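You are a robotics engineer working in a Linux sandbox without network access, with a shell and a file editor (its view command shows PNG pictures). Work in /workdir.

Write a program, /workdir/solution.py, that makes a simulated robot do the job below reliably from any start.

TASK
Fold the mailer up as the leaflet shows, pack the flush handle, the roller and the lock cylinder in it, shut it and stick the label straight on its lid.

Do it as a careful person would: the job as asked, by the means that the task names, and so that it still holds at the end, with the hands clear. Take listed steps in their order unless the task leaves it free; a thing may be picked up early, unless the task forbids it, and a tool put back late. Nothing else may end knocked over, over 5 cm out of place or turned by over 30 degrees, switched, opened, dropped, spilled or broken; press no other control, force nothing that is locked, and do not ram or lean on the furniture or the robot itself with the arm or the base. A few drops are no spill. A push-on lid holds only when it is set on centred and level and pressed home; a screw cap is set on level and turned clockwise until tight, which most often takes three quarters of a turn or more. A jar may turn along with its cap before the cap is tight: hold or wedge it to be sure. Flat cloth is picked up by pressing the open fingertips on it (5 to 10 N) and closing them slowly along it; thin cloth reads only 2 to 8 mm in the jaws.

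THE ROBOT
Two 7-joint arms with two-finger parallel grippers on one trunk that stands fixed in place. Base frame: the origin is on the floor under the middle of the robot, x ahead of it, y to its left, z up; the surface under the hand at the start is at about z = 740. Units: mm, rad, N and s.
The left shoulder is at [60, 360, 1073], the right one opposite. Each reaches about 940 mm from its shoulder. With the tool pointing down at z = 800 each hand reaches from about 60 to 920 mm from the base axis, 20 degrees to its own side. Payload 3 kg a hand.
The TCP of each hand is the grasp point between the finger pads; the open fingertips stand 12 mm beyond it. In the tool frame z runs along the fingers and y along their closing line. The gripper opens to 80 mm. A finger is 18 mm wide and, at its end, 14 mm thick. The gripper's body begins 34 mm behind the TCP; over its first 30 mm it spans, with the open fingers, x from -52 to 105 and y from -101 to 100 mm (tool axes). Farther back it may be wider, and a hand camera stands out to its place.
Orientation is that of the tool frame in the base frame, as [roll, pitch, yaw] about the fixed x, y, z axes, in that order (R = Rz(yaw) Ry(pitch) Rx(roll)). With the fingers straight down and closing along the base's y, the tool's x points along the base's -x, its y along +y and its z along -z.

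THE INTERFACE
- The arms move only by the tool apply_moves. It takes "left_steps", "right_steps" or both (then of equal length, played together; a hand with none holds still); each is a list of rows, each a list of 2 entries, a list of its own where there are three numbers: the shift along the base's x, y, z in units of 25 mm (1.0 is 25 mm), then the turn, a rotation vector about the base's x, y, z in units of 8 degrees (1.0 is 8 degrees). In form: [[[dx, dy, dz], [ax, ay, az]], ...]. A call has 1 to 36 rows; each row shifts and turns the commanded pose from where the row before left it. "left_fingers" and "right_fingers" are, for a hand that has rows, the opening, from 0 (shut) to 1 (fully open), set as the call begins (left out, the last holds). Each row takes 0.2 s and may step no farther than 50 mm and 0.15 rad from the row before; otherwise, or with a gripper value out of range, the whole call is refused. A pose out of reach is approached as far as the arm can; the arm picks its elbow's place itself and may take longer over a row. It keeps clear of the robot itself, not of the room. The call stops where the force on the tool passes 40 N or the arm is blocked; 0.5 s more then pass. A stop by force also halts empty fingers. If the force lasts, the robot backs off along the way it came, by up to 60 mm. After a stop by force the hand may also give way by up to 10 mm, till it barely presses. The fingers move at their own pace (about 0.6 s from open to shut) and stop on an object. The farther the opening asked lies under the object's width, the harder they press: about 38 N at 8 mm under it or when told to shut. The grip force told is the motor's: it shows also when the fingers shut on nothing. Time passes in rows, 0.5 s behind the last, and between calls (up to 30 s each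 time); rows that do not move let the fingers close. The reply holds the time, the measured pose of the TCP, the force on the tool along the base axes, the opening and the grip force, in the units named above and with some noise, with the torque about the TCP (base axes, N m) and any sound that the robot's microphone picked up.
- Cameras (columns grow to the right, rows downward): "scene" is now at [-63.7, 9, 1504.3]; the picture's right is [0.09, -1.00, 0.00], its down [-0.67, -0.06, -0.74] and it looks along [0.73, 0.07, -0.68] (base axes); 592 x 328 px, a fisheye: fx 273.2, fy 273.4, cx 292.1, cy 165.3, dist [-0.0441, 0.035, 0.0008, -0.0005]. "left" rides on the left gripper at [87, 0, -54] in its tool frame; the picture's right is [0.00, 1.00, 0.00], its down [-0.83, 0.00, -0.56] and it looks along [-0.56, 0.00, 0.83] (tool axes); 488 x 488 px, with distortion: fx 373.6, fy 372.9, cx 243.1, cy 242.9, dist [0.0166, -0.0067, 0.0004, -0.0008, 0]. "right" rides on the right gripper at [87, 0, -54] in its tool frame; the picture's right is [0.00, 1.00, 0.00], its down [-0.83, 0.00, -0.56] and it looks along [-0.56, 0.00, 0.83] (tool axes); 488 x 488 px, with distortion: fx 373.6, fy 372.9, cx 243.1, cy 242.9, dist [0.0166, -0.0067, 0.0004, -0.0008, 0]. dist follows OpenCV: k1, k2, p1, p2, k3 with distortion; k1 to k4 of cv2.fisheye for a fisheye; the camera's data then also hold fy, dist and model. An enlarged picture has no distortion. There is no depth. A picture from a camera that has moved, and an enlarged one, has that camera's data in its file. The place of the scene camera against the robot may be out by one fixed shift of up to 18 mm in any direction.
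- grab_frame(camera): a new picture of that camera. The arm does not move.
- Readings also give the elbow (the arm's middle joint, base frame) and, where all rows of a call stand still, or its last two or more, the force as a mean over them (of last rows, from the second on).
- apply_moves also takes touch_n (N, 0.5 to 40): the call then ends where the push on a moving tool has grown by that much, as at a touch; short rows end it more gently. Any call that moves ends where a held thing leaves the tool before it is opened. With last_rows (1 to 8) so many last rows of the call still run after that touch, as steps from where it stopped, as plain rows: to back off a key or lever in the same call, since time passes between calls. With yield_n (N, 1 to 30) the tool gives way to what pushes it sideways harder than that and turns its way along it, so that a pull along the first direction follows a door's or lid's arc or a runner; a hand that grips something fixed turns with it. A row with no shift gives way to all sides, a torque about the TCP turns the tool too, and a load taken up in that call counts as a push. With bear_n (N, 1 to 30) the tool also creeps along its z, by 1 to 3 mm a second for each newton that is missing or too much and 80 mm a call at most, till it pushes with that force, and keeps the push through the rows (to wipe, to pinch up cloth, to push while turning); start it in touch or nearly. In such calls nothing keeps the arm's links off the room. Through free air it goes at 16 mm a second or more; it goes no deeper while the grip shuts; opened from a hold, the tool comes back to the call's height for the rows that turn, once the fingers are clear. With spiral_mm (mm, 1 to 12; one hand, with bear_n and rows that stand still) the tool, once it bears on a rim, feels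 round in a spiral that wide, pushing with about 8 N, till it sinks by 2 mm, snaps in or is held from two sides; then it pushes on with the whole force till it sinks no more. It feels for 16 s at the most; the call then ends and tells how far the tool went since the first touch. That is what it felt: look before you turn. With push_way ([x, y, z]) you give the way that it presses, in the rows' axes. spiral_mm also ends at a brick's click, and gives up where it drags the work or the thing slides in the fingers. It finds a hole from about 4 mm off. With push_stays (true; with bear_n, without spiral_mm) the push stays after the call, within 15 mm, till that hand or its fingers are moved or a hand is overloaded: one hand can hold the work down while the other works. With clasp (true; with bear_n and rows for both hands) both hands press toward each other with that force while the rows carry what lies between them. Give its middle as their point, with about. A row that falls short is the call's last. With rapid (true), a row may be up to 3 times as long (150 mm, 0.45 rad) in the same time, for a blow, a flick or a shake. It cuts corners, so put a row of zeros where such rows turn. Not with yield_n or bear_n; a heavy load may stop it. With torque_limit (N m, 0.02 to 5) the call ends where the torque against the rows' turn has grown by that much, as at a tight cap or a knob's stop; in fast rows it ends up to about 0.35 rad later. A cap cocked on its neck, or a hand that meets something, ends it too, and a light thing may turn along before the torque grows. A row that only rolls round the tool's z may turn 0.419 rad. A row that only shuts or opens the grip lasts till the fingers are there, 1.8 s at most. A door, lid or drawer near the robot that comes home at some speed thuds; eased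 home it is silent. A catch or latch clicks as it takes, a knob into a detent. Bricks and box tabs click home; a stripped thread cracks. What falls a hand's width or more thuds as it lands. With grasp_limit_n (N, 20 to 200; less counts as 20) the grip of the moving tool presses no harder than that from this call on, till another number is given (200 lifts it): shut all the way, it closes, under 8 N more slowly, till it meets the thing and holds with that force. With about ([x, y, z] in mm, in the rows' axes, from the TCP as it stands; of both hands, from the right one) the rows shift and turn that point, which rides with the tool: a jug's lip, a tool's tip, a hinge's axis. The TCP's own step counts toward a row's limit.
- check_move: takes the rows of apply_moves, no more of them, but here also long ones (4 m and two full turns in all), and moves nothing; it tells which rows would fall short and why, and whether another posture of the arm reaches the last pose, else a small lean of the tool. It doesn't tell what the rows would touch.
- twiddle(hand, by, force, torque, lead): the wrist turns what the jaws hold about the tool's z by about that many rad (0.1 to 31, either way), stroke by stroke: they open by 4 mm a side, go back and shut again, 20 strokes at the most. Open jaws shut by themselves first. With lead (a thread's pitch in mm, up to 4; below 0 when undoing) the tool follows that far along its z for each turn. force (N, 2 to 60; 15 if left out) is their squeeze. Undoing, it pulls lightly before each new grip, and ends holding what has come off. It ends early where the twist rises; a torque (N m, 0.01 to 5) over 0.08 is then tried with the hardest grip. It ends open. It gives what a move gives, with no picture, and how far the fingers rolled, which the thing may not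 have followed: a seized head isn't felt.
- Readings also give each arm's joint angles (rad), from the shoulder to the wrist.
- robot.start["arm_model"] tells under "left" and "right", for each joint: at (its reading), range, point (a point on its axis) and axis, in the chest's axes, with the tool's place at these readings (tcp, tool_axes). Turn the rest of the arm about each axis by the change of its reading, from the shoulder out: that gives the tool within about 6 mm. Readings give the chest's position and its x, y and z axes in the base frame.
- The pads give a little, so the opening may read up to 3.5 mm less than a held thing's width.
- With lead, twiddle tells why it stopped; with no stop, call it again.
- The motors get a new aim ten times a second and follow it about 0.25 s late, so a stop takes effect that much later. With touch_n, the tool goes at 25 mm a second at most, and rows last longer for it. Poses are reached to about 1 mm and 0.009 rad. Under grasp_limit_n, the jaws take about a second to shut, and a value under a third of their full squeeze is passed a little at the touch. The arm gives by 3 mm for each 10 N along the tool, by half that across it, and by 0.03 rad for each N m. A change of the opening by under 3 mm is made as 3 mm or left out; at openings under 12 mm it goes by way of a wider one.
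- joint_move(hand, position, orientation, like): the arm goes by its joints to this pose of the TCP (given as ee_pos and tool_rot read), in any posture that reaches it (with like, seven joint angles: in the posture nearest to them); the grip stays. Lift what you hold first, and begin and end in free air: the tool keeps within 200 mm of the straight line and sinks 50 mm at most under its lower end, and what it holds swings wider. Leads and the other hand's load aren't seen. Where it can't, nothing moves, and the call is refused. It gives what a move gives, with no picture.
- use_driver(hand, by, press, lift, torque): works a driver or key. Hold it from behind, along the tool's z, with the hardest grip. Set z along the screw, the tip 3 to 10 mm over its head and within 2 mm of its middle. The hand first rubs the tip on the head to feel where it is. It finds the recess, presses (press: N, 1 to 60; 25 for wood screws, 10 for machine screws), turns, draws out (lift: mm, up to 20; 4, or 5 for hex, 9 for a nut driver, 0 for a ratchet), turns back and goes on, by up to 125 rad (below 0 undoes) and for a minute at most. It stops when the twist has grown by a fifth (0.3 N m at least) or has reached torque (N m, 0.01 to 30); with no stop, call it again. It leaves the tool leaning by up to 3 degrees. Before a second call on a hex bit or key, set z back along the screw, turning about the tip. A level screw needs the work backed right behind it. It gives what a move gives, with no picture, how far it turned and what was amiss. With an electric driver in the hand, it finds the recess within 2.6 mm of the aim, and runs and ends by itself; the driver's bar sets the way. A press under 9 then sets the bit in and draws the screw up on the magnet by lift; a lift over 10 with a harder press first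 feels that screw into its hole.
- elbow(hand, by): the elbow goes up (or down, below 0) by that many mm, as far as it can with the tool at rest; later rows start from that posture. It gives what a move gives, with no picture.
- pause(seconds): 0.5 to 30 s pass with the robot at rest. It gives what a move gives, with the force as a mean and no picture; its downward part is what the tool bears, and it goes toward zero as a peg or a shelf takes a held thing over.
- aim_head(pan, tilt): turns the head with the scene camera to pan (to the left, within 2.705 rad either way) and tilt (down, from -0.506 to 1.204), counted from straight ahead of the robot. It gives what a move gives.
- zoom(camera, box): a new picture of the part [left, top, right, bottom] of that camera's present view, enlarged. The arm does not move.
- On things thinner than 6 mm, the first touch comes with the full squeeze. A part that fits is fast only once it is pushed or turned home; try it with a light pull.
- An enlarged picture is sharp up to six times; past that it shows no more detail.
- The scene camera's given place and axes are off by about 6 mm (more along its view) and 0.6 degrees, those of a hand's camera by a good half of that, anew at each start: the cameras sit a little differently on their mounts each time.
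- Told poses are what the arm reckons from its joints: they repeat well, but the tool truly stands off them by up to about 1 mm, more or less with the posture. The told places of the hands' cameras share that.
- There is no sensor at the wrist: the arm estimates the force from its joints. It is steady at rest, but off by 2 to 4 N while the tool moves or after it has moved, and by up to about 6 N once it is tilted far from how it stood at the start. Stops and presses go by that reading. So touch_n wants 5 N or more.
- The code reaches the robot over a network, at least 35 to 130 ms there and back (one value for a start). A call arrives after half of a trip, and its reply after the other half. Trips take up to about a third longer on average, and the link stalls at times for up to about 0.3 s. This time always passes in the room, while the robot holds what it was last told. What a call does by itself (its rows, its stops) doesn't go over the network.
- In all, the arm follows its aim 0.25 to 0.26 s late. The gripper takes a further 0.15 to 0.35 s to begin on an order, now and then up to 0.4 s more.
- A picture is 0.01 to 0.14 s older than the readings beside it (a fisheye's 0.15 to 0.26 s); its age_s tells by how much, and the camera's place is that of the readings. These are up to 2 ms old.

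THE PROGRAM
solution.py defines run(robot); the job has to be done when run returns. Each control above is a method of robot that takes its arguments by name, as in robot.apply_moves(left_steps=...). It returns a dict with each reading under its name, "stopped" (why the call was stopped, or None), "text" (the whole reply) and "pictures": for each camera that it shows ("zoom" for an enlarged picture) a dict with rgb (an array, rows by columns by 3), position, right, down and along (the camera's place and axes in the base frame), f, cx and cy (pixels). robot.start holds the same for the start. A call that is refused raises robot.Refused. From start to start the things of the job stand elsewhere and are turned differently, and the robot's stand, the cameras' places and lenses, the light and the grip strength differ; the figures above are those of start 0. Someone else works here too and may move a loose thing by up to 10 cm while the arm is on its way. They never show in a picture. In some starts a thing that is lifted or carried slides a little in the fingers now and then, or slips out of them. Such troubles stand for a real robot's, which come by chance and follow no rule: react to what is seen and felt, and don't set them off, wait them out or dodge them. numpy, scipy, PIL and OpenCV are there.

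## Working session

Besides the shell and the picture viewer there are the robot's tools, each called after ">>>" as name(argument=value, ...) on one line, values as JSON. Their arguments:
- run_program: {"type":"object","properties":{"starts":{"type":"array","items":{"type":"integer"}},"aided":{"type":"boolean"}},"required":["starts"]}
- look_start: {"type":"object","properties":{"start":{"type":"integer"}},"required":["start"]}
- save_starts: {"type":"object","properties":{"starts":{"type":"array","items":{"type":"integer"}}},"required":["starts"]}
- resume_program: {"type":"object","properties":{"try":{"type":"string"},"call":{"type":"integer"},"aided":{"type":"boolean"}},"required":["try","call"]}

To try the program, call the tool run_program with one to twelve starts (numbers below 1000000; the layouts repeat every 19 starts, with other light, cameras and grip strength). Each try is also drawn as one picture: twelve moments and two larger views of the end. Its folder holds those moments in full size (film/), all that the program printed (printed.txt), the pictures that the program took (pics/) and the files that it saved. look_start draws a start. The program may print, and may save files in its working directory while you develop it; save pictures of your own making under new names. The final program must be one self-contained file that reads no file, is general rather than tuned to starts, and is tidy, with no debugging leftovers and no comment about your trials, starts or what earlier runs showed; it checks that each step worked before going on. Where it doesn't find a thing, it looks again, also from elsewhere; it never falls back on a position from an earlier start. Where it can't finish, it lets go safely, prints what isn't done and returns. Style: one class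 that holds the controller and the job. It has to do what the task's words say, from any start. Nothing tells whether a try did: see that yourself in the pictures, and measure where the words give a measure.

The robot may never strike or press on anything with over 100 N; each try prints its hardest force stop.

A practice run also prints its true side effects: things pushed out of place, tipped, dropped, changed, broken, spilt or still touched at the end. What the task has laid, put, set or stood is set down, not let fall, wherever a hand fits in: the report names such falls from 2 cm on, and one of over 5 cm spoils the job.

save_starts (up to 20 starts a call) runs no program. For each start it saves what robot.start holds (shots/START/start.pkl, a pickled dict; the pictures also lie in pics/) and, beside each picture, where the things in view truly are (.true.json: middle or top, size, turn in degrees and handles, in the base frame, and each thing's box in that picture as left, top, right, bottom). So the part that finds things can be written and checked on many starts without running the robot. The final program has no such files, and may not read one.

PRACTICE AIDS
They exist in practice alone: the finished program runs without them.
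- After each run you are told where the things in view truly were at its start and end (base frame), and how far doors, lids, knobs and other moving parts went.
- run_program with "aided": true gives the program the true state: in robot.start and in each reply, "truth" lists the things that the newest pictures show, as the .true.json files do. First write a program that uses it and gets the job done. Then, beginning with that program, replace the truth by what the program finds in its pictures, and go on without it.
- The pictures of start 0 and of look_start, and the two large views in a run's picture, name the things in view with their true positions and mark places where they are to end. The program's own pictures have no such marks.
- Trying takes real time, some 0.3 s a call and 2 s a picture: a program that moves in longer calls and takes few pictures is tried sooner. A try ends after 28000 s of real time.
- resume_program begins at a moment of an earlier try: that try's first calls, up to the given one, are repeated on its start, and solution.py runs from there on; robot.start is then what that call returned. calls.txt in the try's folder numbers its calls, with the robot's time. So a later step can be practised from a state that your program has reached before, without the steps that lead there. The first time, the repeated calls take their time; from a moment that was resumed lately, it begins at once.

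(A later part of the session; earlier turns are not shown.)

```bash
cd /workdir && cat src/f_fold.py
```

```text
    # ---- folding the tray

    def pinch(self, hand, path, opening=36, distance=70):
        """Come at a panel along the fingers and shut them on it, at the first pose of a path."""
        path = listed(path)
        self.approach({hand: [back(path[0], distance), *path]}, {hand: opening})
        self.move({hand: path[0]}, step=20)
        self.move(jaws={hand: 0}, wait=2)
        self.check_grip(hand)

    def check_grip(self, *hands):
        if not all(0.8 < self.opening(hand) < 9 for hand in hands):
            raise Trouble('the card is not in the fingers')

    def overbend(self, hand, there, home, hold, opening=36, distance=70):
        """Pinch a panel, bend it too far, hold it so for some rows, and lead it to where it rests."""
        self.pinch(hand, there + home, opening, distance)
        self.move({hand: there[1:]}, wait=hold)
        self.check_grip(hand)
        self.move({hand: home}, wait=1)
        self.let_go(hand, 28, distance)

    def raise_flap(self, hand, name):
        """Bend up one of two opposite flaps.

        The back of a finger presses on the flap's edge and lifts it by friction, while the other
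        hand stems against the push: at the other flap's edge, or holding it if it stands already.
        Once the flap stays a little off the table, the finger goes under it for the rest.
        """
        length, y, top, opening, last_tilt, lean = FLAPS[name]
        crease, other = PANELS[f'right {name}'][1][0], OTHER[hand]
        lean_rot = turn('x', -lean) * ACROSS
        flat = self.state[f'{other} {name}'] < 45

        def finger(side, x, z, tilt=0):
            s = SIDE[side]
            return at((s * x, y, z + 4), turn('y', s * tilt) * lean_rot,
                      (-5 * np.sign(lean), s * (opening / 2 + 14), 8))

        def overlap(angle):
            return np.interp(angle, (0, 20, 33, 45, 60, 90), (4.2, 3.9, 3.4, 2.3, 1.5, 1))

        def arc(angle):
            if angle < 90:
                return finger(hand, crease + length * cos(angle) + 1.5 * sin(angle) - overlap(angle),
                              max(length * sin(angle) - np.interp(angle, (45, 60), (8, 11)), 0.7))
            return finger(hand, crease + (length - 12) * cos(angle) + 1.5 * sin(angle) - 1,
                          1.5 + (length - 12) * sin(angle) - 1.5 * cos(angle), min(angle - 90, last_tilt))

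        def strut(angle):
            return finger(hand, crease + (length - 4.2) * cos(angle), 0.7 + (length - 4.2) * sin(angle))

        def brace(by):
            if flat:
                return finger(other, crease + length - by, 0.7)
            return at((SIDE[other] * (crease - by), y + 2, 14), lean_rot)

        start = np.clip(self.state[f'{hand} {name}'], 10, 75)
        near = shifted(arc(start), SIDE[hand] * 12)
        paths = {hand: [shifted(near, dz=11), near, arc(45), arc(top)],
                 other: [shifted(brace(-8), dz=11) if flat else back(brace(0), 60), brace(0)]}
        self.approach(paths, {hand: opening, other: opening if flat else 36})
        self.move({hand: near, other: brace(-7 * flat)}, step=3 if flat else 12)
        if not flat:
            self.move(jaws={other: 0}, wait=2)
            self.check_grip(other)
        if start < 12:
            self.move({hand: strut(0), other: brace(4.2)}, step=3, wait=1)
            self.move({hand: [strut(angle) for angle in (8, 16, 24, 32)]}, step=4, wait=1)
            self.move({hand: [shifted(near, dz=22), near], other: brace(0)}, step=6)
        for angles, step, wait in (((10,), 3, 1), ((20, 26, 33, 39, 45, 52, 60, 75, 90), 4, 0),
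                                   (np.linspace(90, top, 8)[1:], 8, 50), (np.linspace(top, 100, 5)[1:], 12, 0)):
            angles = np.maximum(angles, start)
            self.move({hand: [arc(angle) for angle in angles], other: [brace(overlap(angle)) for angle in angles]},
                      step=step, wait=wait)
        self.state.update({f'{hand} {name}': 88, **({f'{hand} top': 6} if name == 'inner' else {})})
        self.move({hand: [finger(hand, crease + 12, length), finger(hand, crease + 20, 100)]}, step=12)
        self.let_go(other, max(opening, 24), 70)

    def rock_forward(self):
        """Carry the blank to its place by the inner walls, and press it down on its front wall.

        It is stood on that wall's edge, so that the push goes through the fingers and doesn't
        twist it in them. As it rises it is moved away from the trunk, which would cramp the wrists.
        """
        start, bent = self.mailer_place(), max(self.state['front'], 0)
        work = vec(*self.work[:2], start[2] + wrap(self.work[2] - start[2]))

        def grips(tilt=0.0, slope=0.0, lift=0.0, place=work):
            share = np.interp(tilt, (20, 70), (0, 1))
            shift = (share * np.clip(work[1], -40, 40), share * (max(510, self.edge + 122) - work[0]) - 59 * (1 - cos(slope)),
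                     59 * sin(slope) - 1.5 * (1 - cos(slope)) + lift)
            poses = [shifted(about((vec(s * 175.5, 25, 42), turn('x', -52) * ACROSS), FRONT_CREASE, turn('x', tilt)), *shift)
                     for s in SIDE.values()]
            return [self.seen_from(place, pose) for pose in poses]

        def paths(pairs):
            return dict(zip(HANDS, map(list, zip(*pairs))))

        carry = [grips(lift=4, place=place) for place in np.linspace(start, work, 5)]
        rise = [grips(tilt, max(tilt - bent, 0), 7) for tilt in np.linspace(0, 72, 10)[1:]]
        press = [grips(*angles, -0.5) for angles in np.linspace((72, 72 - bent), (85, 0), 13)]
        home = [grips(tilt, 0, -min(0.5, tilt / 40)) for tilt in np.linspace(85, 0, 18)[1:]]
        above = [back(pose, 45) for pose in grips(place=start)]
        self.approach(paths([above, *carry, *rise, *press, *home]), dict.fromkeys(HANDS, 36))
        self.move(paths([grips(place=start)]), step=20)
        self.move(jaws=dict.fromkeys(HANDS, 0), wait=2)
        self.check_grip(*HANDS)
        self.move(paths(carry), step=20, spin=0.05)
        self.state.update(x=work[0], y=work[1], yaw=wrap(work[2]))
        self.move(paths(rise), step=25)
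        self.move(paths(press), step=6, wait=50)
        self.state['front'] = 47
        self.move(paths(home), step=15, wait=1)
        self.move(jaws=dict.fromkeys(HANDS, 30), wait=2, loose=True)
        self.move(paths([grips(lift=70)]), step=20)

    def far_hand(self):
        """The hand whose arm is less cramped at the mailer's front."""
        return 'left' if self.state['y'] < 0 else 'right'

    def bend_front_wall(self):
        """Pinch the front wall by its top edge and bend it inward as far as the hand can go."""
        hand = self.far_hand()
        x = -SIDE[hand] * np.clip(100 - abs(self.state['y']), 30, 70)

        def pose(angle):
            up = vec(0, -cos(angle), sin(angle))
            return at(FRONT_CREASE + (x, 0, 0) + 40.5 * up, axes(-up, (SIDE[hand], 0, 0)))

        self.overbend(hand, [pose(angle) for angle in np.linspace(max(self.state['front'], 55), 126, 12)],
                      [pose(angle) for angle in np.linspace(126, 76, 8)[1:]], 120, distance=35)
        self.state['front'] = 74

    def hold_handle(self, hand):
        """Hold the blank down by an inner wall, in a posture that also suits rolling that side up."""
        s = SIDE[hand]
        grip = about((vec(s * 175.5, 0, 42), ACROSS), (s * 175.2, 0, 2), turn('y', s * 12))
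        self.pinch(hand, [about(grip, BACK_CREASE, turn('x', -self.state['tilt'])),
                          (vec(s * 150, -8, 50), turn('y', s * 38) * ACROSS), (vec(s * 104, -8, 36), ACROSS)], 44, 60)
        self.move({hand: grip}, step=8)
        self.state.update({f'{hand} inner': 72, 'back': self.state['back'] + self.state['tilt'], 'tilt': 0})

    def hold_front(self, hand, x=68, z=50, lean=30):
        self.pinch(hand, (vec(SIDE[hand] * x, -57.5, z), turn('y', SIDE[hand] * lean) * ALONG[hand]), 30, 60)

    @staticmethod
    def on_ear(hand, end, wall, ear, height, out, slant, dz=0.0):
        """A pinch on an ear (end -1: front, 1: back) while its wall and it stand at these angles."""
        s = SIDE[hand]
        up, inward = vec(0, end * cos(wall), sin(wall)), vec(0, -end * sin(wall), cos(wall))
        along = cos(ear) * vec(s, 0, 0) + sin(ear) * inward
        return (vec(s * 104.8, end * 56.5, 1.5 + dz) + height * up + out * along,
                axes(-cos(slant) * up - sin(slant) * along, cos(slant) * along - sin(slant) * up))

    def crank_front_wall(self):
        """Turn a front ear outward, and use it as a crank to overbend the front wall."""
        hand = self.far_hand()
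        start = min(self.state['front'] + 16, 88), self.state[f'{hand} front ear']

        def pose(wall, ear):
            return self.on_ear(hand, -1, wall, ear, 44, 37, 16, -1.0 * (wall > 90))

        way = [(92, -20), (95, -45), (99, -70), *((wall, -96) for wall in np.linspace(105, 145, 8))]
        self.hold_handle(OTHER[hand])
        self.overbend(hand, [pose(*angles) for angles in [start] + way],
                      [pose(*angles) for angles in way[-2::-1] + [(87, 0), (87, 20), (87, 0)]], 80, 46, 35)
        self.state.update({'front': 84, f'{hand} front ear': 0})
        self.let_go(OTHER[hand], 44, 60)

    def fold_front_ear(self, hand):
        s, wall = SIDE[hand], self.state['front']
        up, inward = vec(0, -cos(wall), sin(wall)), vec(0, sin(wall), cos(wall))

        def pose(angle):
            along = cos(angle) * vec(s, 0, 0) + sin(angle) * inward
            return at(FRONT_CREASE + (s * 104.8, 0, 0) + 39 * along + 27 * up, axes(-up, along))

        self.hold_handle(OTHER[hand])
        self.overbend(hand, [pose(angle) for angle in np.linspace(self.state[f'{hand} front ear'], 138, 20)],
                      [pose(angle) for angle in np.linspace(138, 80, 9)[1:]], 60, distance=50)
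        self.state[f'{hand} front ear'] = 80
        self.let_go(OTHER[hand], 44, 60)

    def raise_back_wall(self):
        """Lift the back wall by its left ear, in two grips; the left hand then holds it upright."""
        def first(wall):
            return self.on_ear('left', 1, wall, self.state['left back ear'], 27, 38, 44, -min(1.5, wall / 13))

        def second(share):
            wall, ear = (self.state[name] + (goal - self.state[name]) * share
                         for name, goal in (('back', 90), ('left back ear', 68)))
            return self.on_ear('left', 1, wall, ear, 35, 43, 10, -5 * min(1, 3 * share))

        if self.state['back'] < 18:
            self.overbend('left', [first(wall) for wall in np.linspace(max(self.state['back'], 0), 61, 9)],
                          [first(wall) for wall in np.linspace(61, 34, 5)[1:]], 40)
            self.state['back'] = 26
            self.park('left')
            self.look(('back',))
        path = [second(share) for share in np.linspace(0, 1, 9)]
        self.pinch('left', path, 36, 35)
        self.move({'left': path[1:]}, wait=2)
        self.check_grip('left')
        self.state.update({'back': 90, 'left back ear': 68})

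    def lift_outer_wall(self, hand):
        """With the inner wall in hand, bend the outer wall up so that a finger fits under it."""
        s = SIDE[hand]

        def pose(wall, handle, pull=0.0):
            x = 108.3 + 59 * cos(wall) + 6.9 * cos(wall + 6) + 40.5 * cos(handle) - pull
            z = 1.5 + 59 * sin(wall) + 6.9 * sin(wall + 6) + 40.5 * sin(handle)
            return vec(s * x, 0, z), turn('y', s * (90 - handle)) * ACROSS

        self.move({hand: [pose(wall, 78 + 0.48 * wall, min(2, wall / 7.5))
                          for wall in np.linspace(0, 50, 9)[1:]]}, wait=20)
        self.check_grip(hand)
        self.move({hand: [pose(wall, 102) for wall in np.linspace(50, 27, 4)[1:]]})
        self.let_go(hand, 50, 60)
        self.state[f'{hand} outer'] = 25

    def roll_side(self, hand):
        """Push the outer wall upright and squeeze the inner one down over the ears till it clicks."""
        s = SIDE[hand]

        def pose(x, z, tilt, opening):
            return at((s * x, -8, z), turn('y', s * tilt) * ACROSS, (0, -s * opening / 2, 12))

        def under(wall):
            if wall < 52:
                return pose(103.7 + 66 * cos(wall), 66 * sin(wall) - 7.6, 38, 80)
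            radius = 56 - (wall - 52) / 7.6
            return pose(108.3 + radius * cos(wall) + 1.5 * sin(wall), 1.5 + radius * sin(wall) - 1.5 * cos(wall), 38, 80)

        start = pose(182, 11, 38, 80)
        above = back(shifted(start, dz=10), 70)
        if self.parked(hand):
            self.travel({hand: [above, start, pose(110, 24, 0, 12)]}, {hand: 80})
        self.move({hand: above}, {hand: 80})
        self.move({hand: [back(shifted(start, dz=5), 20), start]}, step=15)
        self.move({hand: [under(wall) for wall in np.linspace(27, 90, 12)]}, step=8)
        self.move({hand: pose(110.8, 52, 38, 44)}, {hand: 44}, step=6, wait=2, loose=True)
        self.move({hand: [pose(110.8, 52, 15, 44), pose(110.8, 46, 0, 44)]}, step=6, spin=0.08, loose=True)
        self.clicks = 0
        self.state.update({f'{hand} outer': 50, f'{hand} top': 40})
        for opening, z in ((37, 38), (30, 31), (23, 27), (17, 25), (12, 24)):
            self.move({hand: pose(110.3, z, 0, opening)}, {hand: opening}, wait=2, strict=False, loose=True)
        for push, opening in ((20, 12), *((20, 0), (26, 10), (30, 0), (30, 13)) * 3):
            if self.clicks < 2:
                self.take(self.robot.apply_moves(**{hand + '_steps': [[[0] * 3] * 2] * 10, hand + '_fingers': opening / 80},
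                                                 bear_n=push, push_stays=True))
        self.settle(hand)
        if self.clicks:
            self.locked |= {'tilt', 'front', 'back', *(f'{hand} {name}' for name in ('outer', 'top', 'inner', 'front ear', 'back ear'))}
            self.state.update(dict.fromkeys(self.locked, 89.5), tilt=0)
        self.move({hand: shifted(self.now(hand), dz=8)}, {hand: 24}, wait=2, strict=False)
        self.move({hand: shifted(self.now(hand), dz=65)}, step=20, strict=False)
        self.settle(hand)
        if not self.clicks:
            raise Trouble(f'the {hand} wall did not click home')

    def fold_right_side(self):
        flat = self.state['right outer'] < 15
        (self.hold_handle if flat else self.hold_front)('right')
        self.raise_back_wall()
        if flat:
            self.lift_outer_wall('right')
        else:
            self.let_go('right', 24)
            self.park('right')
        self.roll_side('right')
        self.let_go('left', 30, 60)
        self.state['left back ear'] = 80

    def fold_left_side(self):
        self.hold_front('right')
        if self.state['left outer'] < 15:
            self.hold_handle('left')
            self.lift_outer_wall('left')
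        self.roll_side('left')
        self.let_go('right', 24)
        self.move({'left': (vec(-160, -8, 150), turn('y', -20) * ACROSS)})
```

```bash
cd /workdir && cat src/g_finish.py
```

```text
    # ---- the lid's flaps

    @staticmethod
    def on_lid(lid, pose):
        """A pose given in the lid's frame: from its crease, y runs along it and z inward."""
        rot = turn('x', 90 + lid)
        return LID_CREASE + rot.apply(pose[0]), rot * pose[1]

    def lid_angle(self):
        return self.state['lid'] + self.state['back'] - 90

    def hold_tray(self, hand):
        """Hold the front wall; once a wing is folded, the hand stays upright to be clear of it."""
        self.hold_front(hand, *((45, 52, 0) if self.state['left wing'] > 45 else ()))

    def fold_tuck(self):
        """Bend the tuck flap inward and the lid back, so that the hand stays nearly upright."""
        def pose(lid, tuck):
            along, side = vec(0, cos(tuck), sin(tuck)), vec(-1, 0, 0)
            rot = axes(-cos(20) * along - sin(20) * side, cos(20) * side - sin(20) * along)
            return self.on_lid(lid, (vec(-35, 109.5, 0) + 36 * along, rot))

        start, bent, rest = (self.lid_angle(), self.state['tuck']), (-92, 115), (-54, 68)
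        self.hold_tray('right')
        self.overbend('left', [pose(*angles) for angles in np.linspace(start, bent, 13)],
                      [pose(*angles) for angles in np.linspace(bent, rest, 5)[1:]], 50, 40, 55)
        self.state.update(lid=rest[0], tuck=rest[1])
        self.let_go('right', 24)

    def fold_wing(self, hand):
        """Sweep a wing of the lid inward with the shut fingertips."""
        s, lid = SIDE[hand], self.lid_angle()
        rot = turn('z', s * 10) * turn('y', s * 45) * ACROSS

        def pose(angle, radius=40):
            corner = np.interp(angle, (120, 145), (14, -14))
            point = (s * (97 + radius * cos(angle) + 1.5 * sin(angle)), 58, radius * sin(angle) - 1.5 * cos(angle))
            return self.on_lid(lid, at(point, rot, (0, s * corner, 12)))

        sweep = [pose(angle) for angle in np.linspace(0, 154, 18)]
        self.hold_tray(OTHER[hand])
        self.travel({hand: [shifted(pose(-12, 62), dz=50), *sweep]}, {hand: 0})
        self.move({hand: [back(pose(-12, 62), 8), pose(-12, 42)]}, step=20)
        self.move({hand: sweep}, step=8, wait=50)
        self.state[f'{hand} wing'] = 88
        self.move({hand: [*(pose(angle) for angle in np.linspace(154, 75, 6)[1:]), back(pose(75), 70)]})
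        self.let_go(OTHER[hand], 24)

    # ---- packing

    def in_tray(self, name):
        """Whether the left hand's camera shows a good part of an item in the tray."""
        view = self.view_from('left', (0, 0, 0), turn('x', -22) * ACROSS, 300)
        floor = self.placed(lattice((-100, -52), (100, 52), 2), self.mailer_place())[None, :, :2]
        area = 4 * self.from_above(view, self.looks_like(view, name) * ~view['hidden'], floor, 12).sum()
        return area > 0.5 * ITEMS[name][0] * ITEMS[name][1]

    def pack(self, name):
        """Carry an item low over the table to the tray's side, and from there over its wall."""
        point, rot, slack, nudge = BERTHS[name]
        upright = axes([0, 0, -1], rot.apply([1, 0, 0]))
        beside = at((-215, -10, 35), upright)
        over = [at((-185, -25, 85), upright), at((point[0], -40, 85), rot), at((*point[:2], 75), rot)]

        def fetch(pose):
            x, y, _ = pose[0]
            x = min(x, -235) if y > -100 else x
            halfway = self.route('left', pose, beside, 0)[2][1]
            return [at((x, y, 35), pose[1]), at(((x - 235) / 2, y / 2, 35), halfway), beside]

        if name in self.fetched and self.in_tray(name):
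            return
        if self.cramped(name):
            self.keep_free((lattice((-215, -100), (215, 200)), self.mailer_place()))
            self.set_aside(name)
        self.pick(name, lambda pose: [*fetch(pose), *over, at(point, rot)])
        self.fetched.add(name)
        self.carry(fetch(self.taken))
        if not self.unmoved():
            raise Trouble('the mailer has been moved')
        self.carry(over)
        self.set_down(at(point, rot))
        self.move({'left': shifted(self.now('left'), dy=nudge)}, step=8, strict=False)
        self.move(jaws={'left': self.opening('left') + slack}, wait=3, loose=True)
        self.move({'left': [at((point[0], -10, 85), rot), at((point[0], -35, 120), upright)]}, step=15, loose=True)
        if not self.in_tray(name):
            raise Trouble(f'the {name} is not in the tray')

    # ---- shutting

    def raise_lid(self):
        """Push the lid upright from behind while the other hand holds the tray."""
        holder = self.far_hand()
        hand, s = OTHER[holder], -SIDE[holder]
        start, rot = self.lid_angle(), turn('x', -30) * turn('y', s * 12) * ALONG[hand]

        def pose(lid, gap=0):
            deep = np.interp(lid, (-36, -28), (8, 0))
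            point, _ = self.on_lid(lid, (vec(s * 45, 101.5 + deep, -1.5 - gap), rot))
            return at(point, rot, (0, s * 14, 12 - deep))

        push = [pose(lid) for lid in np.linspace(start, 5, 12)]
        self.hold_tray(holder)
        self.travel({hand: [back(pose(start, 14), 70), *push]}, {hand: 0})
        self.move({hand: pose(start, 14)}, step=20)
        self.move({hand: push}, step=10, wait=40)
        self.state.update(lid=-15, tuck=60)
        self.move({hand: [*(pose(lid) for lid in np.linspace(5, -27, 4)[1:]), back(pose(-27), 70)]})
        self.let_go(holder, 24, 32)
        self.move({holder: [shifted(self.now(holder), dx, -40) for dx in (0, -s * 50)]})

    def shut_lid(self):
        """Lead the tuck in behind the front wall and press the lid home.

        The hand sits astride the lid's far crease, one fingertip on the tuck and one on the
        lid. The tuck is bent no more than it must be: its spring is what keeps the lid shut.
        """
        hand = OTHER[self.far_hand()]
        s, lid = SIDE[hand], self.lid_angle()

        def astride(lid, tuck, reach):
            point = vec(s * 20, 109.5 + reach * cos(tuck) + 1.5 * sin(tuck), reach * sin(tuck) - 1.5 * cos(tuck))
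            rot = turn('x', max(lid - np.degrees(np.arccos((point[2] + 1.5) / 70)), -40)) * ALONG[hand]
            return at(self.on_lid(lid, (point, rot))[0], rot, (0, s * 35, 12))

        def pressing(lid, pitch, dz=0):
            rot = turn('x', pitch) * ALONG[hand]
            return shifted(at(self.on_lid(lid, (vec(s * 20, 37, -1.5), rot))[0], rot, (0, -s * 40, 12)), dz=dz)

        if lid < 66:
            way = [(lid, self.state['tuck'] - 10, 40), (np.clip(lid + 3, 12, 66), 100, 40),
                   (np.clip(lid + 5, 30, 66), 114, 40), (66, 114, 40), (77, 108, 24)]
            path = [astride(*values) for ends in zip(way, way[1:]) for values in np.linspace(*ends, 9)[1:]]
            self.approach({hand: [back(astride(*way[0]), 45), *path[::4], pressing(91, -10)]}, {hand: 70})
            self.move({hand: astride(*way[0])}, step=20)
            self.state['lid'] = 40
            self.move({hand: path}, step=8, loose=True)
        else:
            self.approach({hand: [pressing(79, 2, 40), pressing(91, -10)]}, {hand: 80})
        self.move({hand: pressing(79, 2)}, {hand: 80}, step=4, wait=2, loose=True)
        self.move({hand: [pressing(83, -10), pressing(91, -10, -3)]}, step=4, wait=50, loose=True)
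        self.state.update({'lid': 90, 'tuck': 90, 'left wing': 90, 'right wing': 90})
        self.move({hand: shifted(self.now(hand), dz=60)}, step=10, loose=True)

    # ---- the label

    @staticmethod
    def slanted(rise, hold):
        """A hand that comes at the label from the front, by so many degrees over the level."""
        swing, side = hold
        toward, right = vec(0, -cos(rise), sin(rise)), vec(1, 0, 0)
        return axes(-cos(swing) * toward - sin(swing) * right, side * (cos(swing) * right - sin(swing) * toward))

    @staticmethod
    def on_lower_pad(point, rot, opening, depth):
        """The pose that brings the lower finger's pad, so far along the tool, to a point."""
        return at(point, rot, (0, -np.sign(rot.apply([0, 1, 0])[2]) * opening / 2, depth))

    def laying(self, rise, hold):
        """The hand's way down as it lays the label, whose far edge stays where it meets the lid."""
        return [self.on_lower_pad((15, y, 60.5 + height), self.slanted(rise, hold), opening, 12)
                for y, height, opening in ((15, 110, 0), (15, 78, 0), (-2, 62, 0), (-18, 45, 0), (-26, 30, 0),
                                           (-30, 18, 0), (-30, 18, 16), (-44, 18, 16), (-69, 18, 16))]

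    def peel_label(self):
        """Lift the end of the label that sticks out of the feeder with one finger, pinch it, and peel it up."""
        def on_end(rise, hold, share, opening):
            point = (0, -22.5 - 22.5 * cos(share * rise), LABEL_HEIGHT + 22.5 * sin(share * rise))
            return self.seen_from(self.label, self.on_lower_pad(point, self.slanted(rise, hold), opening, 0.5))

        def path(rise, hold):
            under, grip = on_end(rise, hold, -10 / rise, 56), on_end(rise, hold, 1, 0)
            peel = [shifted(grip, *(self.heading.inv() * turn('z', self.label[2])).apply([0, dy, dz]))
                    for dy, dz in ((1, 12), (6, 30), (18, 55), (32, 90))]
            return [back(under, 45), under, grip, *peel]

        self.seek_label()
        later = {hold: self.best_ease('right', self.laying(64, hold)) for hold in HOLDS}
        ways = sorted(itertools.product((48, 58, 68), HOLDS),
                      key=lambda way: way[0] / 100 - min(self.best_ease('right', path(*way)), later[way[1]]))
        for rise, hold in ways[:5]:
            if self.suit('right', path(rise, hold)):
                break
        else:
            raise Trouble('the label is out of reach')
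        ready, under, grip, *peel = path(rise, hold)
        self.travel({'right': [ready, under, grip, *peel]}, {'right': 56})
        self.move({'right': under}, step=10)
        self.move({'right': [on_end(rise, hold, share, 56) for share in (0, 0.25, 0.5)]}, step=3)
        for share, opening in ((0.75, 44), (0.8, 30), (0.85, 14)):
            self.move({'right': on_end(rise, hold, share, opening)}, {'right': opening}, step=4, wait=2, loose=True)
        self.hold = hold
        self.move({'right': on_end(rise, hold, 1.15, 0)}, {'right': 0}, wait=4, strict=False, loose=True)
        self.move({'right': peel}, {'right': 0}, step=6)

    def lay_label(self):
        """Set the label's far edge on the lid, and roll the rest down after it."""
        way = max((self.laying(rise, self.hold) for rise in (52, 58, 64)),
                  key=lambda way: self.best_ease('right', way, 0.5))
        self.travel({'right': way})
        self.move({'right': way[1]}, step=10, wait=5)
        self.hold = None
        self.move({'right': way[2:6]}, step=4, wait=2, loose=True)
        self.move({'right': way[6]}, {'right': 16}, wait=3, loose=True)
        self.move({'right': way[7:]}, step=4, loose=True)
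        self.move({'right': shifted(self.now('right'), dz=50)})

    def label_on_lid(self):
        """The label's place on the lid, or None."""
        lid = np.zeros(MAP.shape[:2], np.uint8)
        self.paint(lid, self.placed(corners((-80, -40, 0), (80, 40, 0)), self.mailer_place()))
        self.park(*HANDS)
        return self.find_label(self.mailer_picture(), LID_CREASE[2], lid)

    def put_label_on(self):
        if self.hold is None:
            if self.label_on_lid() is not None:
                return
            self.peel_label()
            self.look()
        self.lay_label()
        if self.label_on_lid() is None:
            raise Trouble('the label is not on the lid')

    def press_label(self):
        """Dab the label down from its far end to its near one."""
        place = self.label_on_lid()
        if place is None:
            raise Trouble('the label is not on the lid')
        x, y, _ = self.seen_from(place, (vec(0, 0, 0), ACROSS))[0]
        dabs = [at((x, y + dy, 57.5 + 0.03 * dy + up), ACROSS) for dy in (36, 18, 0, -18, -36) for up in (9, 0, 0, 9)]
        self.approach({'right': [shifted(dabs[0], dz=25), *dabs]}, {'right': 24})
        self.move({'right': dabs}, step=5)

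    # ---- the job

    def steps(self):
        """Each step's name and action, and the least angles that creases must have after it."""
        return [
            ('finding the blank', self.survey, {}),
            ('making room', self.make_room, {}),
            *((f'creasing the {hand} inner wall', partial(self.raise_flap, hand, 'inner'), {f'{hand} inner': 70})
              for hand in HANDS[::-1]),
            ('creasing the front wall', self.rock_forward, {'front': 36}),
            *((f'folding the {hand} back ear', partial(self.raise_flap, hand, 'back ear'), {f'{hand} back ear': 72})
              for hand in HANDS[::-1]),
            ('raising the front wall', self.bend_front_wall, {'front': 64}),
            ('standing the front wall upright', self.crank_front_wall,
             {'front': 79, 'left front ear': -40, 'right front ear': -40}),
            *((f'folding the {hand} front ear', partial(self.fold_front_ear, hand), {f'{hand} front ear': 62})
              for hand in HANDS),
            ('rolling up the right side', self.fold_right_side,
             {'tilt': -5, 'back': 75, 'right outer': 75, 'right top': 65}),
            ('rolling up the left side', self.fold_left_side, {'left outer': 75, 'left top': 65}),
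            ('folding the tuck', self.fold_tuck, {'lid': -75, 'tuck': 52}),
            *((f'folding the {hand} wing', partial(self.fold_wing, hand), {f'{hand} wing': 74}) for hand in HANDS),
            *((f'packing the {name}', partial(self.pack, name), {}) for name in ITEMS),
            ('raising the lid', self.raise_lid, {'lid': -32, 'tuck': 40}),
            ('shutting the lid', self.shut_lid, {'lid': 82}),
            ('sticking the label on', self.put_label_on, {}),
            ('pressing the label down', self.press_label, {}),
        ]

    def review(self, goals):
        """Look at the mailer with the hands out of the way; returns the creases that fall short."""
        self.park(*HANDS)
        more = []
        if 'lid' in goals:
            lean = np.interp(self.state['lid'], (40, 80), (21, 36))
            more = [self.view_from('left', (0, 30, 70), turn('y', -lean) * ALONG['left'], 340)]
            self.park('left')
        self.look([name for name in goals if name not in self.locked], more)
        return [name for name, angle in goals.items() if self.state[name] < angle]

    def get_clear(self):
        """Put back an item that is carried, let go of the mailer, and park the hands."""
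        self.settle(*HANDS)
        taken, self.taken = self.taken, None
        if taken and self.opening('left') > 10:
            low = self.now('left')[0][0] < -200
            with suppress(Trouble):
                self.carry(self.route('left', self.now('left'), shifted(taken, dz=30), 30 if low else None))
                self.set_down(taken)
        hands = [hand for hand in HANDS if not self.parked(hand) and (hand == 'left' or self.hold is None)]
        self.move(jaws={hand: np.clip(self.opening(hand) + 16, 28, 80) for hand in hands if self.grips(hand)},
                  wait=2, strict=False, loose=True)
        for hand in hands:
            if self.now(hand)[0][2] < self.mailer_points()[:, 2].max() - TABLE + 25:
                self.move({hand: back(self.now(hand), 50)}, step=15, strict=False, loose=True)
        self.park(*HANDS)

    def attempt(self, name, action, goals):
        """Do a step, and again if it did not work; returns whether it is done."""
        for again in range(4):
            try:
                if again:
                    self.get_clear()
                    if self.backdrop and not self.review(goals) and goals:
                        return True
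                action()
                short = self.review(goals)
                if not short:
                    return True
                print(f'Trouble in {name}: not folded far enough: {", ".join(short)}')
            except (Trouble, self.robot.Refused) as trouble:
                print(f'Trouble in {name}: {trouble}')
        return False

    def run(self):
        steps = self.steps()
        while steps and self.attempt(*steps[0]):
            steps.pop(0)
        if steps:
            self.hold = None
            with suppress(Trouble, self.robot.Refused):
                self.get_clear()
                self.move(jaws=dict.fromkeys(HANDS, 40), wait=2, loose=True)
            print('Not done:', ', '.join(name for name, _, _ in steps))


def run(robot):
    MailerJob(robot).run()
```

```bash
cd /workdir && cat src/c_see.py src/d_things.py
```

```text
    # ---- pictures

    def picture(self, camera, around=None):
        """A new picture of a camera; with around, one enlarged to hold these points."""
        if around is None:
            view = dict(self.robot.grab_frame(camera=camera)['pictures'][camera])
        else:
            pixels = project(self.corrected(self.overview), around)[0].reshape(-1, 2)
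            height, width = self.overview['rgb'].shape[:2]
            low = np.clip(pixels.min(0), 0, (width - 40, height - 40))
            high = np.clip(pixels.max(0), low + 39, (width - 1, height - 1))
            reply = self.robot.zoom(camera=camera, box=[int(v) for v in (*low, *high)])
            view = dict(reply['pictures']['zoom'])
        return self.prepare(view, camera)

    def prepare(self, view, camera):
        view['camera'] = camera
        view['axes'] = np.stack([view['right'], view['down'], view['along']], 1).astype(float)
        view['position'] = np.array(view['position'], float)
        view['chroma'] = chroma(view['rgb'])
        view['hidden'] = self.robot_mask(view)
        return view

    def corrected(self, view, state=None):
        """A picture's camera with the error of its mount taken out."""
        error = [(state or self.state)[view['camera'], i] for i in range(6)]
        twist = Rotation.from_rotvec(error[3:], degrees=True).as_matrix()
        return {**view, 'position': view['position'] + view['axes'] @ error[:3],
                'axes': view['axes'] @ twist}

    def robot_mask(self, view):
        """The pixels that the arms and hands may cover."""
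        camera = self.corrected(view)
        parts = []
        for hand in HANDS:
            position, rot = self.measured(hand)
            boxes = hand_boxes(self.reading[hand + '_opening'])
            own = hand == view['camera']
            parts += [position + rot.apply(corners(vec(*low) - 2, vec(*high) + 2))
                      for low, high in (boxes[:4] if own else boxes)]
            if not own:
                _, _, rates, joints = self.arm_pose(hand, self.joints(hand))
                shoulder, upper, elbow, wrist = joints[[0, 2, 3, 5]]
                bend, forearm, flex = rates[3:, 3:6].T
                links = [(shoulder, upper, 75), (elbow - 60 * bend, elbow + 60 * bend, 68), (elbow, wrist, 66),
                         (wrist + 340 * forearm, wrist, 68), (wrist + 78 * SIDE[hand] * flex, wrist + 200 * forearm, 62),
                         (wrist, position - rot.apply([0, 0, WRIST]), 60),
                         (*position - rot.apply([[0, 0, 240], [0, 0, 130]]), 56)]
                parts += [np.concatenate([start + BALL * radius, end + BALL * radius]) for start, end, radius in links]
        mask = np.zeros(view['rgb'].shape[:2], np.uint8)
        for part in parts:
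            pixels, depth = project(camera, part)
            if depth.min() > 10:
                fill(mask, pixels, convex=True)
        return mask > 0

    def cardness(self, view):
        """1 where a picture has the colour of card, 0 for the table's, else not a number."""
        if 'card' not in view:
            tint = view['chroma'][..., :2] - self.table_tint[view['camera']]
            level = (tint @ CARD_TINT / (CARD_TINT @ CARD_TINT)).astype(np.float32)
            vivid = cv2.morphologyEx(np.uint8(level > 2.8), cv2.MORPH_OPEN, np.ones((5, 5)))
            unknown = view['hidden'] | (cv2.dilate(vivid, np.ones((7, 7))) > 0)
            view['card'] = np.where(unknown, np.nan, np.clip(level, 0, 1)).astype(np.float32)
        return view['card']

    def from_above(self, view, image, grid, height=0.0, outside=0.0):
        """An image as it falls on the points (rows, columns, 2) of a level plane."""
        points = np.dstack([grid, np.full(grid.shape[:2], TABLE + height)])
        pixels, depth = project(self.corrected(view), points)
        pixels[depth < 10] = -10
        return sample(image, pixels, outside)

    def learn_tint(self, view):
        """Take the table's colour in this camera from the two commonest colours on it."""
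        colours = self.from_above(view, view['chroma'], MAP, outside=np.nan)
        seen = self.from_above(view, np.uint8(~view['hidden']), MAP) > 0
        colours = colours[seen & np.isfinite(colours).all(-1)]
        bins = np.arange(-0.3, 0.6, 0.01)
        counts = cv2.GaussianBlur(np.histogram2d(*colours[:, :2].T, [bins, bins])[0], (0, 0), 1.2)
        both = counts * np.roll(counts, -np.round(CARD_TINT / 0.01).astype(int), (0, 1))
        tint = bins[list(np.unravel_index(both.argmax(), both.shape))] + 0.005
        table = colours[np.linalg.norm(colours[:, :2] - tint, axis=1) < 0.03]
        self.table_tint[view['camera']] = np.median(table[:, :2], 0)
        self.table_light[view['camera']] = np.median(table[:, 2])

    # ---- the mailer in pictures

    def mailer_points(self):
        frames = panel_frames(self.state)
        return np.concatenate([panel_points(frames, name, panel[3]) for name, panel in PANELS.items()])

    @staticmethod
    def silhouette(camera, frames):
        mask = np.zeros(camera['rgb'].shape[:2], np.uint8)
        for name, panel in PANELS.items():
            faces = [panel_points(frames, name, panel[3], face) for face in (-1, 1)]
            pixels, depth = project(camera, np.concatenate(faces))
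            if depth.min() > 10:
                fill(mask, pixels, convex=True)
        return mask

    def learn_backdrop(self, view):
        """Note what looks like card or its cuts, but isn't, in an enlarged picture of the head's."""
        mailer = cv2.dilate(self.silhouette(self.corrected(view), panel_frames(self.state)), np.ones((15, 15)))
        lookalike = ((self.cardness(view) > 0.5) | (self.darkness(view) > 0.2)) & (mailer == 0)
        self.backdrop = cv2.dilate(np.uint8(lookalike), np.ones((3, 3))), homography(view)

    def mailer_picture(self, margin=35):
        view = self.picture('scene', self.mailer_points()[:, None] + corners((-margin, -margin, 0), (margin, margin, 0)))
        if self.backdrop:
            mask, to_pixels = self.backdrop
            view['hidden'] |= cv2.warpPerspective(mask, homography(view) @ np.linalg.inv(to_pixels),
                                                  view['hidden'].shape[::-1]) > 0
        return view

    def search_mailer(self, view, yaws):
        """Find the mailer anywhere on the table; returns whether it was found."""
        card = np.nan_to_num(2 * self.from_above(view, self.cardness(view), MAP, outside=np.nan) - 1)
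        half = 100
        card = np.pad(card, half).astype(np.float32)
        eye = self.corrected(view)['position']
        best = (-np.inf, None, None)
        for yaw in yaws:
            frames = panel_frames({**self.state, 'yaw': yaw})
            shape = np.zeros((2 * half + 1,) * 2, np.uint8)
            for name, panel in PANELS.items():
                points = panel_points(frames, name, panel[3]) - eye
                points = eye + points * (TABLE - eye[2]) / points[:, 2:]
                fill(shape, (points[:, 1::-1] - (self.state['y'], self.state['x'])) / CELL + half)
            rim = cv2.dilate(shape, np.ones((7, 7))) - shape
            template = (shape.astype(np.float32) - rim) / float(shape.sum() + rim.sum())
            _, score, _, (column, row) = cv2.minMaxLoc(cv2.matchTemplate(card, template, cv2.TM_CCORR))
            if score > best[0]:
                best = (score, MAP[row, column], yaw)
        if best[0] > 0.3:
            self.state.update(x=float(best[1][0]), y=float(best[1][1]), yaw=wrap(best[2]))
        return best[0] > 0.5

    def darkness(self, view):
        """How much each pixel lies on a thin dark line, as the card's flutes are where cut."""
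        if 'dark' not in view:
            dip = cv2.morphologyEx(view['chroma'][..., 2], cv2.MORPH_BLACKHAT, np.ones((9, 9)))
            dip = cv2.GaussianBlur(np.clip((dip - 0.08) / 0.4, 0, 1), (0, 0), 1)
            view['dark'] = np.where(view['hidden'], np.nan, dip).astype(np.float32)
        return view['dark']

    @staticmethod
    def flutes_in_sight(eye, frames, slant=0.0):
        """Which rim points lie on cuts across the flutes that face the eye, unhidden by any panel.

        Panels that are seen edge on, to within the sine slant, don't count.
        """
        points = rim_points(frames)
        rays = eye - points
        facing, broadside = ((way * rays).sum(1) / np.linalg.norm(rays, axis=1) for way in (
            rim_points(frames, 0, RIM_OUTS) - points, rim_points(frames, 2 / CARD) - points))
        rows = np.flatnonzero(CUT & (np.abs(RIM_OUTS[:, 1]) > 0.6) & (facing > 0.4) & (np.abs(broadside) >= slant))
        for name, (rot, shift) in frames.items():
            start, ray = (points[rows] - shift) @ rot, rays[rows] @ rot
            share = -start[:, 2] / (ray[:, 2] + 1e-9)
            hit = (start + share[:, None] * ray)[:, :2]
            rows = rows[~((share > 0.004) & inside(PANELS[name][3], hit, -2))]
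        return rows

    def match_edges(self, view, state, reach, skip):
        """Pair points of the mailer's silhouette and of its dark cuts with such edges near them."""
        camera, frames = self.corrected(view, state), panel_frames(state)
        (inner, depth), (outer, _), (ahead, _) = (
            project(camera, rim_points(frames, *values)) for values in ((1,), (-1,), (1, RIM_OUTS[:, ::-1] * (1, -1))))
        across = (ahead - inner)[:, ::-1] * (1, -1)
        across /= np.linalg.norm(across, axis=1, keepdims=True) + 1e-9
        rows, normal = np.tile(np.arange(len(inner)), 2), np.concatenate([across, -across])
        face = np.where(((inner - outer)[rows] * normal).sum(1) > 0, 1, -1)
        pixel = np.where(face[:, None] > 0, inner[rows], outer[rows])
        beyond = sample(self.silhouette(camera, frames), pixel[:, None] + normal[:, None] * vec(2.5, 4.5)[:, None], 1)
        cuts = self.flutes_in_sight(camera['position'], frames) if view['camera'] == 'scene' else rows[:0]
        keep = (beyond.max(1) == 0) & (depth[rows] > 30)
        rows, normal, face, pixel = (np.concatenate([values[keep], more]) for values, more in (
            (rows, cuts), (normal, across[cuts]), (face, 0 * cuts), (pixel, (inner + outer)[cuts] / 2)))
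        if not len(rows):
            return None
        scale = camera['f'] / depth[rows]
        span = int(np.ceil(reach * np.median(scale))) + 1
        offsets = np.arange(-span, span + 1.0)
        line = pixel[:, None] + normal[:, None] * offsets[:, None]
        fall = sum(weight * sign * sample(self.cardness(view), line - normal[:, None] * sign * k, np.nan)
                   for k, weight in ((1, 0.4), (2, 0.4), (3, 0.2)) for sign in (1, -1))
        along = normal[:, None, ::-1] * (1, -1) * scale[:, None, None]
        dark = sum(sample(self.darkness(view), line + along * k, np.nan) for k in (-2.5, 0, 2.5)) / 2
        strength = np.where(face[:, None] == 0, dark, fall)
        strength[np.isin(RIM_PANELS[rows], list(skip))] = np.nan
        seen = np.isfinite(strength[:, span])
        strength = np.nan_to_num(strength)
        peak = np.clip((strength * (1 - 0.3 * (offsets / span) ** 2)).argmax(1), 1, 2 * span - 1)
        low, top, high = (strength[np.arange(len(peak)), peak + k] for k in (-1, 0, 1))
        found = (top > 0.4) & (top >= np.maximum(low, high)) & (np.minimum(low, high) > 0)
        shift = offsets[peak] + 0.5 * (high - low) / np.maximum(2 * top - low - high, 1e-3)
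        return {'view': view, 'rows': rows[found], 'face': face[found], 'seen': seen.sum(),
                'normal': normal[found] / scale[found, None], 'pixel': (pixel + normal * shift[:, None])[found]}

    def edge_errors(self, matches, state):
        """How far, in mm, each matched point lies off its edge."""
        frames, errors = panel_frames(state), []
        middle = rim_points(frames)
        inward = rim_points(frames, 1) - middle
        for match in matches:
            points = middle[match['rows']] + inward[match['rows']] * match['face'][:, None]
            pixels = project(self.corrected(match['view'], state), points)[0]
            errors.append(((pixels - match['pixel']) * match['normal']).sum(1))
        return np.concatenate(errors)

    def fit(self, views, doubt, reaches, skip=()):
        """Fit the values named in doubt (name: likely error) to the edges in some pictures.

        The panels in skip don't count. Returns the share of the edges in sight that were met.
        """
        keys, spread = list(doubt), np.array(list(doubt.values()), float)
        state, change = dict(self.state), np.zeros(len(keys))

        def changed(by):
            return {**self.state, **{k: self.state[k] + v for k, v in zip(keys, by * spread)}}

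        for reach in reaches:
            matches = [m for m in (self.match_edges(view, state, reach, skip) for view in views) if m]
            if sum(len(m['rows']) for m in matches) < 10:
                return 0.0
            errors = self.edge_errors(matches, state)
            slopes = np.stack([(self.edge_errors(matches, changed(change + step)) - errors) / 0.01
                               for step in 0.01 * np.eye(len(keys))], 1)
            step = np.zeros(len(keys))
            for width in np.geomspace(reach, reach / 4, 6):
                weights = 0.5 / (1 + ((errors + slopes @ step) / width) ** 2) ** 2
                information = slopes.T @ (slopes * weights[:, None]) + np.eye(len(keys))
                step = -np.linalg.solve(information, slopes.T @ (weights * errors) + change)
            change = change + step
            state = changed(change)
        self.state = state
        return (np.abs(errors + slopes @ step) < 1.8).sum() / max(sum(m['seen'] for m in matches), 1)

    def agreement(self, view, state):
        """How well a picture bears out a state, as an area in square mm."""
        camera, frames = self.corrected(view), panel_frames(state)
        pixels, depth = project(camera, rim_points(frames))
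        card = np.nansum(2 * self.cardness(view)[self.silhouette(camera, frames) > 0] - 1)
        pixels = pixels[self.flutes_in_sight(camera['position'], frames, 0.06)]
        pixels = pixels[np.unique(pixels // 4, axis=0, return_index=True)[1]]
        dark = np.nansum(np.minimum(sample(self.darkness(view), pixels[None], np.nan), 0.5) - 0.25) if len(pixels) else 0
        return card * (depth.mean() / camera['f']) ** 2 + 120 * dark

    def scan(self, views, name):
        """Try all angles of a crease, and take another if the pictures clearly ask for it."""
        now = self.state[name]
        least, most = (-75, 110) if 'front ear' in name else {'lid': (-99, 93), 'tilt': (0, 40)}.get(name, (-3, 110))
        angles = [now, *np.arange(least, most, 3.0)]
        self.state[name] = max(angles, key=lambda angle: -abs(angle - now) - 60 * (angle != now) + sum(
            self.agreement(view, {**self.state, name: angle}) for view in views))

    def measure(self, views, changed=()):
        """Fit the mailer to some pictures; the creases named as changed may stand at any angle.

        Returns the share of the edges in sight that were met.
        """
        place = {'x': 5, 'y': 5, 'yaw': 2}
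        moved = set(changed)
        for name in CREASES:
            if PANELS[name][0] in moved:
                moved.add(name)
        self.fit(views, place, (10, 5), moved)
        for name in changed:
            self.scan(views, name)
        creases = {name: 3 for name in CREASES if name not in self.locked}
        return self.fit(views, {**place, **creases, **dict.fromkeys(changed, 6)}, (6, 3, 2))

    # ---- the other things in pictures

    def looks_like(self, view, name):
        """How much each pixel has the colour of an item or of the label, from 0 to 1."""
        red, yellow = np.moveaxis(view['chroma'][..., :2] - self.table_tint[view['camera']], -1, 0)
        light = view['chroma'][..., 2] - self.table_light[view['camera']]

        def over(values, level, softness=0.1):
            return np.clip(0.5 + (values - level) / (2 * softness), 0, 1)

        if name == 'roller':
            match = over(red, 0.33) * over(yellow, 0.13)
        elif name == 'lock cylinder':
            glare = over(view['chroma'][..., 2], np.log(232), 0.04) * over(light, 0.15)
            match = np.maximum(over(yellow, 0.36) * over(-red, -0.36), glare)
        elif name == 'flush handle':
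            grey = over(-yellow, 0.08, 0.03) * over(-light, 0.0)
            match = np.maximum(over(-light, 0.95, 0.3) * over(-yellow - 0.1 * light, 0.04, 0.05), grey)
            match = np.maximum(match, over(red, 0.5) * over(-yellow, -0.3))
        elif name == 'header':
            match = over(-yellow, 0.5, 0.15)
        else:
            match = np.maximum(over(-yellow, 0.5, 0.15), over(light, 0.18))
        return match.astype(np.float32)

    @staticmethod
    def placed(points, place):
        """Points of a thing's own frame in the base frame, for its place (x, y, yaw)."""
        return turn('z', place[2]).apply(points) + (place[0], place[1], TABLE)

    def search_patch(self, view, image, patches, height, likely):
        """The best place for a pattern of level rectangles (x0, y0, x1, y1, weight) in an image."""
        image = np.where(view['hidden'], 0, 2 * image - 1).astype(np.float32)
        half = 24
        plan = np.pad(self.from_above(view, cv2.GaussianBlur(image, (0, 0), 1), MAP, height), half)
        best = (-np.inf, None)
        for yaw in range(0, 360, 6):
            template = np.zeros((2 * half + 1,) * 2, np.float32)
            for x0, y0, x1, y1, weight in patches:
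                points = turn('z', yaw).apply([(x0, y0, 0), (x1, y0, 0), (x1, y1, 0), (x0, y1, 0)])
                area = np.zeros(template.shape, np.uint8)
                fill(area, points[:, 1::-1] / CELL + half)
                template[area > 0] = weight
            scores = cv2.matchTemplate(plan, template / np.abs(template).sum(), cv2.TM_CCORR)
            _, score, _, (column, row) = cv2.minMaxLoc(scores * likely)
            if score > best[0]:
                best = (score, vec(*MAP[row, column], yaw))
        return best

    def fit_outline(self, view, image, shape, guess, spread):
        """Fit the outline of shape(values), a convex set of points, to a bright patch.

        Returns the values and the contrast along the outline, which is 1 at best.
        """
        camera = self.corrected(view)
        image = np.where(view['hidden'], np.nan, image).astype(np.float32)
        scale = camera['f'] / max(project(camera, shape(guess))[1].mean(), 30)

        def contrast(values, width):
            hull = cv2.convexHull(project(camera, shape(values))[0].astype(np.float32))[:, 0]
            sides = np.roll(hull, -1, 0) - hull
            lengths = np.linalg.norm(sides, axis=1)
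            inward = sides[:, ::-1] * (-1, 1) / (lengths[:, None] + 1e-9)
            points = hull[:, None] + sides[:, None] * np.linspace(0.03, 0.97, 20)[:, None]
            steps = [sample(image, points + inward[:, None] * depth, np.nan)
                     - sample(image, points - inward[:, None] * depth, np.nan)
                     for depth in width * vec(0.25, 0.6, 1)]
            return np.nan_to_num(np.mean(steps, 0)).mean(1) @ lengths / lengths.sum()

        values = np.array(guess, float)
        for width, share in ((max(6 * scale, 4), 1), (max(2 * scale, 2.5), 0.3)):
            simplex = np.vstack([values, values + np.diag(spread) * share])
            result = minimize(lambda v: -contrast(v, width), values, method='Nelder-Mead',
                              options={'initial_simplex': simplex, 'xatol': 0.05, 'fatol': 1e-3})
            values = result.x
        return values, -result.fun

    def find_item(self, view, name, likely):
        """The place (x, y, yaw) of an item in a picture, or None; likely weights the table's spots."""
        length, width, height = ITEMS[name]
        image = self.looks_like(view, name)
        size = int(view['f'] / np.linalg.norm(view['position'] - (*self.items.get(name, (480, 0))[:2], TABLE)) * 11)
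        image = cv2.morphologyEx(image, cv2.MORPH_CLOSE, cv2.getStructuringElement(cv2.MORPH_ELLIPSE, (size | 1,) * 2))
        x, y = length / 2, width / 2
        patches = [(-x - 16, -y - 16, x + 16, y + 16, -1), (-x - 4, -y - 4, x + 4, y + 4, 0), (-x, -y, x, y, 2)]
        score, guess = self.search_patch(view, image, patches, height / 2, likely)
        if score < 0.52:
            return None
        cut = 4 if name == 'lock cylinder' else 0
        body = np.concatenate([corners((-x, cut - y, 0), (x, y - cut, height)), corners((-x, -y, cut), (x, y, height - cut))])
        place, contrast = self.fit_outline(view, image, lambda v: self.placed(body, v), guess, (3, 3, 4))
        return place if contrast > 0.33 else None

    def find_label(self, view, height, likely=1):
        """The place of the label where it lies level at a height, or None."""
        x, y = LABEL[0] / 2, LABEL[1] / 2
        paper = cv2.morphologyEx(self.looks_like(view, 'label'), cv2.MORPH_CLOSE, np.ones((7, 7)))
        header = self.looks_like(view, 'header')
        score, guess = self.search_patch(
            view, paper, [(-x - 12, -y - 12, x + 12, y + 12, -2), (-x, -y, x, y, 1)], height, likely)
        if score < 0.45:
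            return None
        sheet, strip = (points + (0, 0, height) for points in (lattice((-x, -y), (x, y)), lattice((-36, 32), (36, 44), 3)))
        place, contrast = self.fit_outline(view, paper, lambda v: self.placed(sheet, v), guess, (3, 3, 4))
        printed, half = max((sample(header, project(self.corrected(view), self.placed(strip, place + (0, 0, half)))[0][None]).mean(), half)
                            for half in (0, 180))
        return place + (0, 0, half) if contrast > 0.4 and printed > 0.05 else None

    def map_table(self, view):
        """Find the table's near edge, and how far each spot is from things that must stay."""
        red, yellow, light = np.moveaxis(self.from_above(view, view['chroma'], MAP, outside=np.nan), -1, 0)
        rows, columns = MAP[:, 0, 0], MAP[0, :, 1]
        profile = np.nanmedian(np.nan_to_num(light[:, np.abs(columns - self.state['y']) < 450]), 1)
        rise = np.roll(profile, -3) - np.roll(profile, 1)
        rise[(rows < rows[4]) | (rows > self.state['x'])] = 0
        strong = np.flatnonzero(rise > min(0.2, 0.5 * rise.max()))
        self.edge = rows[strong[-1]] + CELL
        tint = np.dstack([red, yellow]) - self.table_tint['scene']
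        level = np.clip(tint @ CARD_TINT / (CARD_TINT @ CARD_TINT), 0, 1.3)
        odd = np.linalg.norm(tint - level[..., None] * CARD_TINT, axis=-1)
        free = np.uint8((odd < 0.05) & (np.abs(light - self.table_light['scene'] + 0.1) < 0.5))
        for name, place in self.items.items():
            x, y = ITEMS[name][0] / 2 + 25, ITEMS[name][1] / 2 + 25
            self.paint(free, self.placed(corners((-x, -y, 0), (x, y, 0)), place))
        self.paint(free, self.placed(BLANK * 1.03, [self.state[k] for k in ('x', 'y', 'yaw')]))
        free = cv2.morphologyEx(free, cv2.MORPH_CLOSE, np.ones((2, 2)))
        free[rows < self.edge + 12] = 0
        free = cv2.morphologyEx(free, cv2.MORPH_OPEN, np.ones((5, 5)))
        labels = cv2.connectedComponents(free, connectivity=4)[1]
        self.table = labels == np.bincount(labels[free > 0]).argmax()
        clear = np.uint8(self.table | (rows < self.edge + 24)[:, None])
        seam = np.flatnonzero(self.table.sum(0) > 40)[-1]
        wider = clear.copy()
        wider[:, seam - 4:seam + 9] = 1
        self.room, self.head_room = (
            CELL * (cv2.distanceTransform(area, cv2.DIST_L2, 5) - cv2.distanceTransform(1 - area, cv2.DIST_L2, 5))
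            for area in (clear, wider))

    @staticmethod
    def cells(points):
        return (np.asarray(points)[..., 1::-1] - MAP[0, 0, ::-1]) / CELL

    def paint(self, mask, points):
        """Paint the hull of some points of the base frame into a mask of the table."""
        fill(mask, self.cells(points), convex=True)

    def least(self, field, points):
        """The least value that a map of the table has at some points."""
        return float(sample(field, self.cells(points).reshape(1, -1, 2)).min())
```

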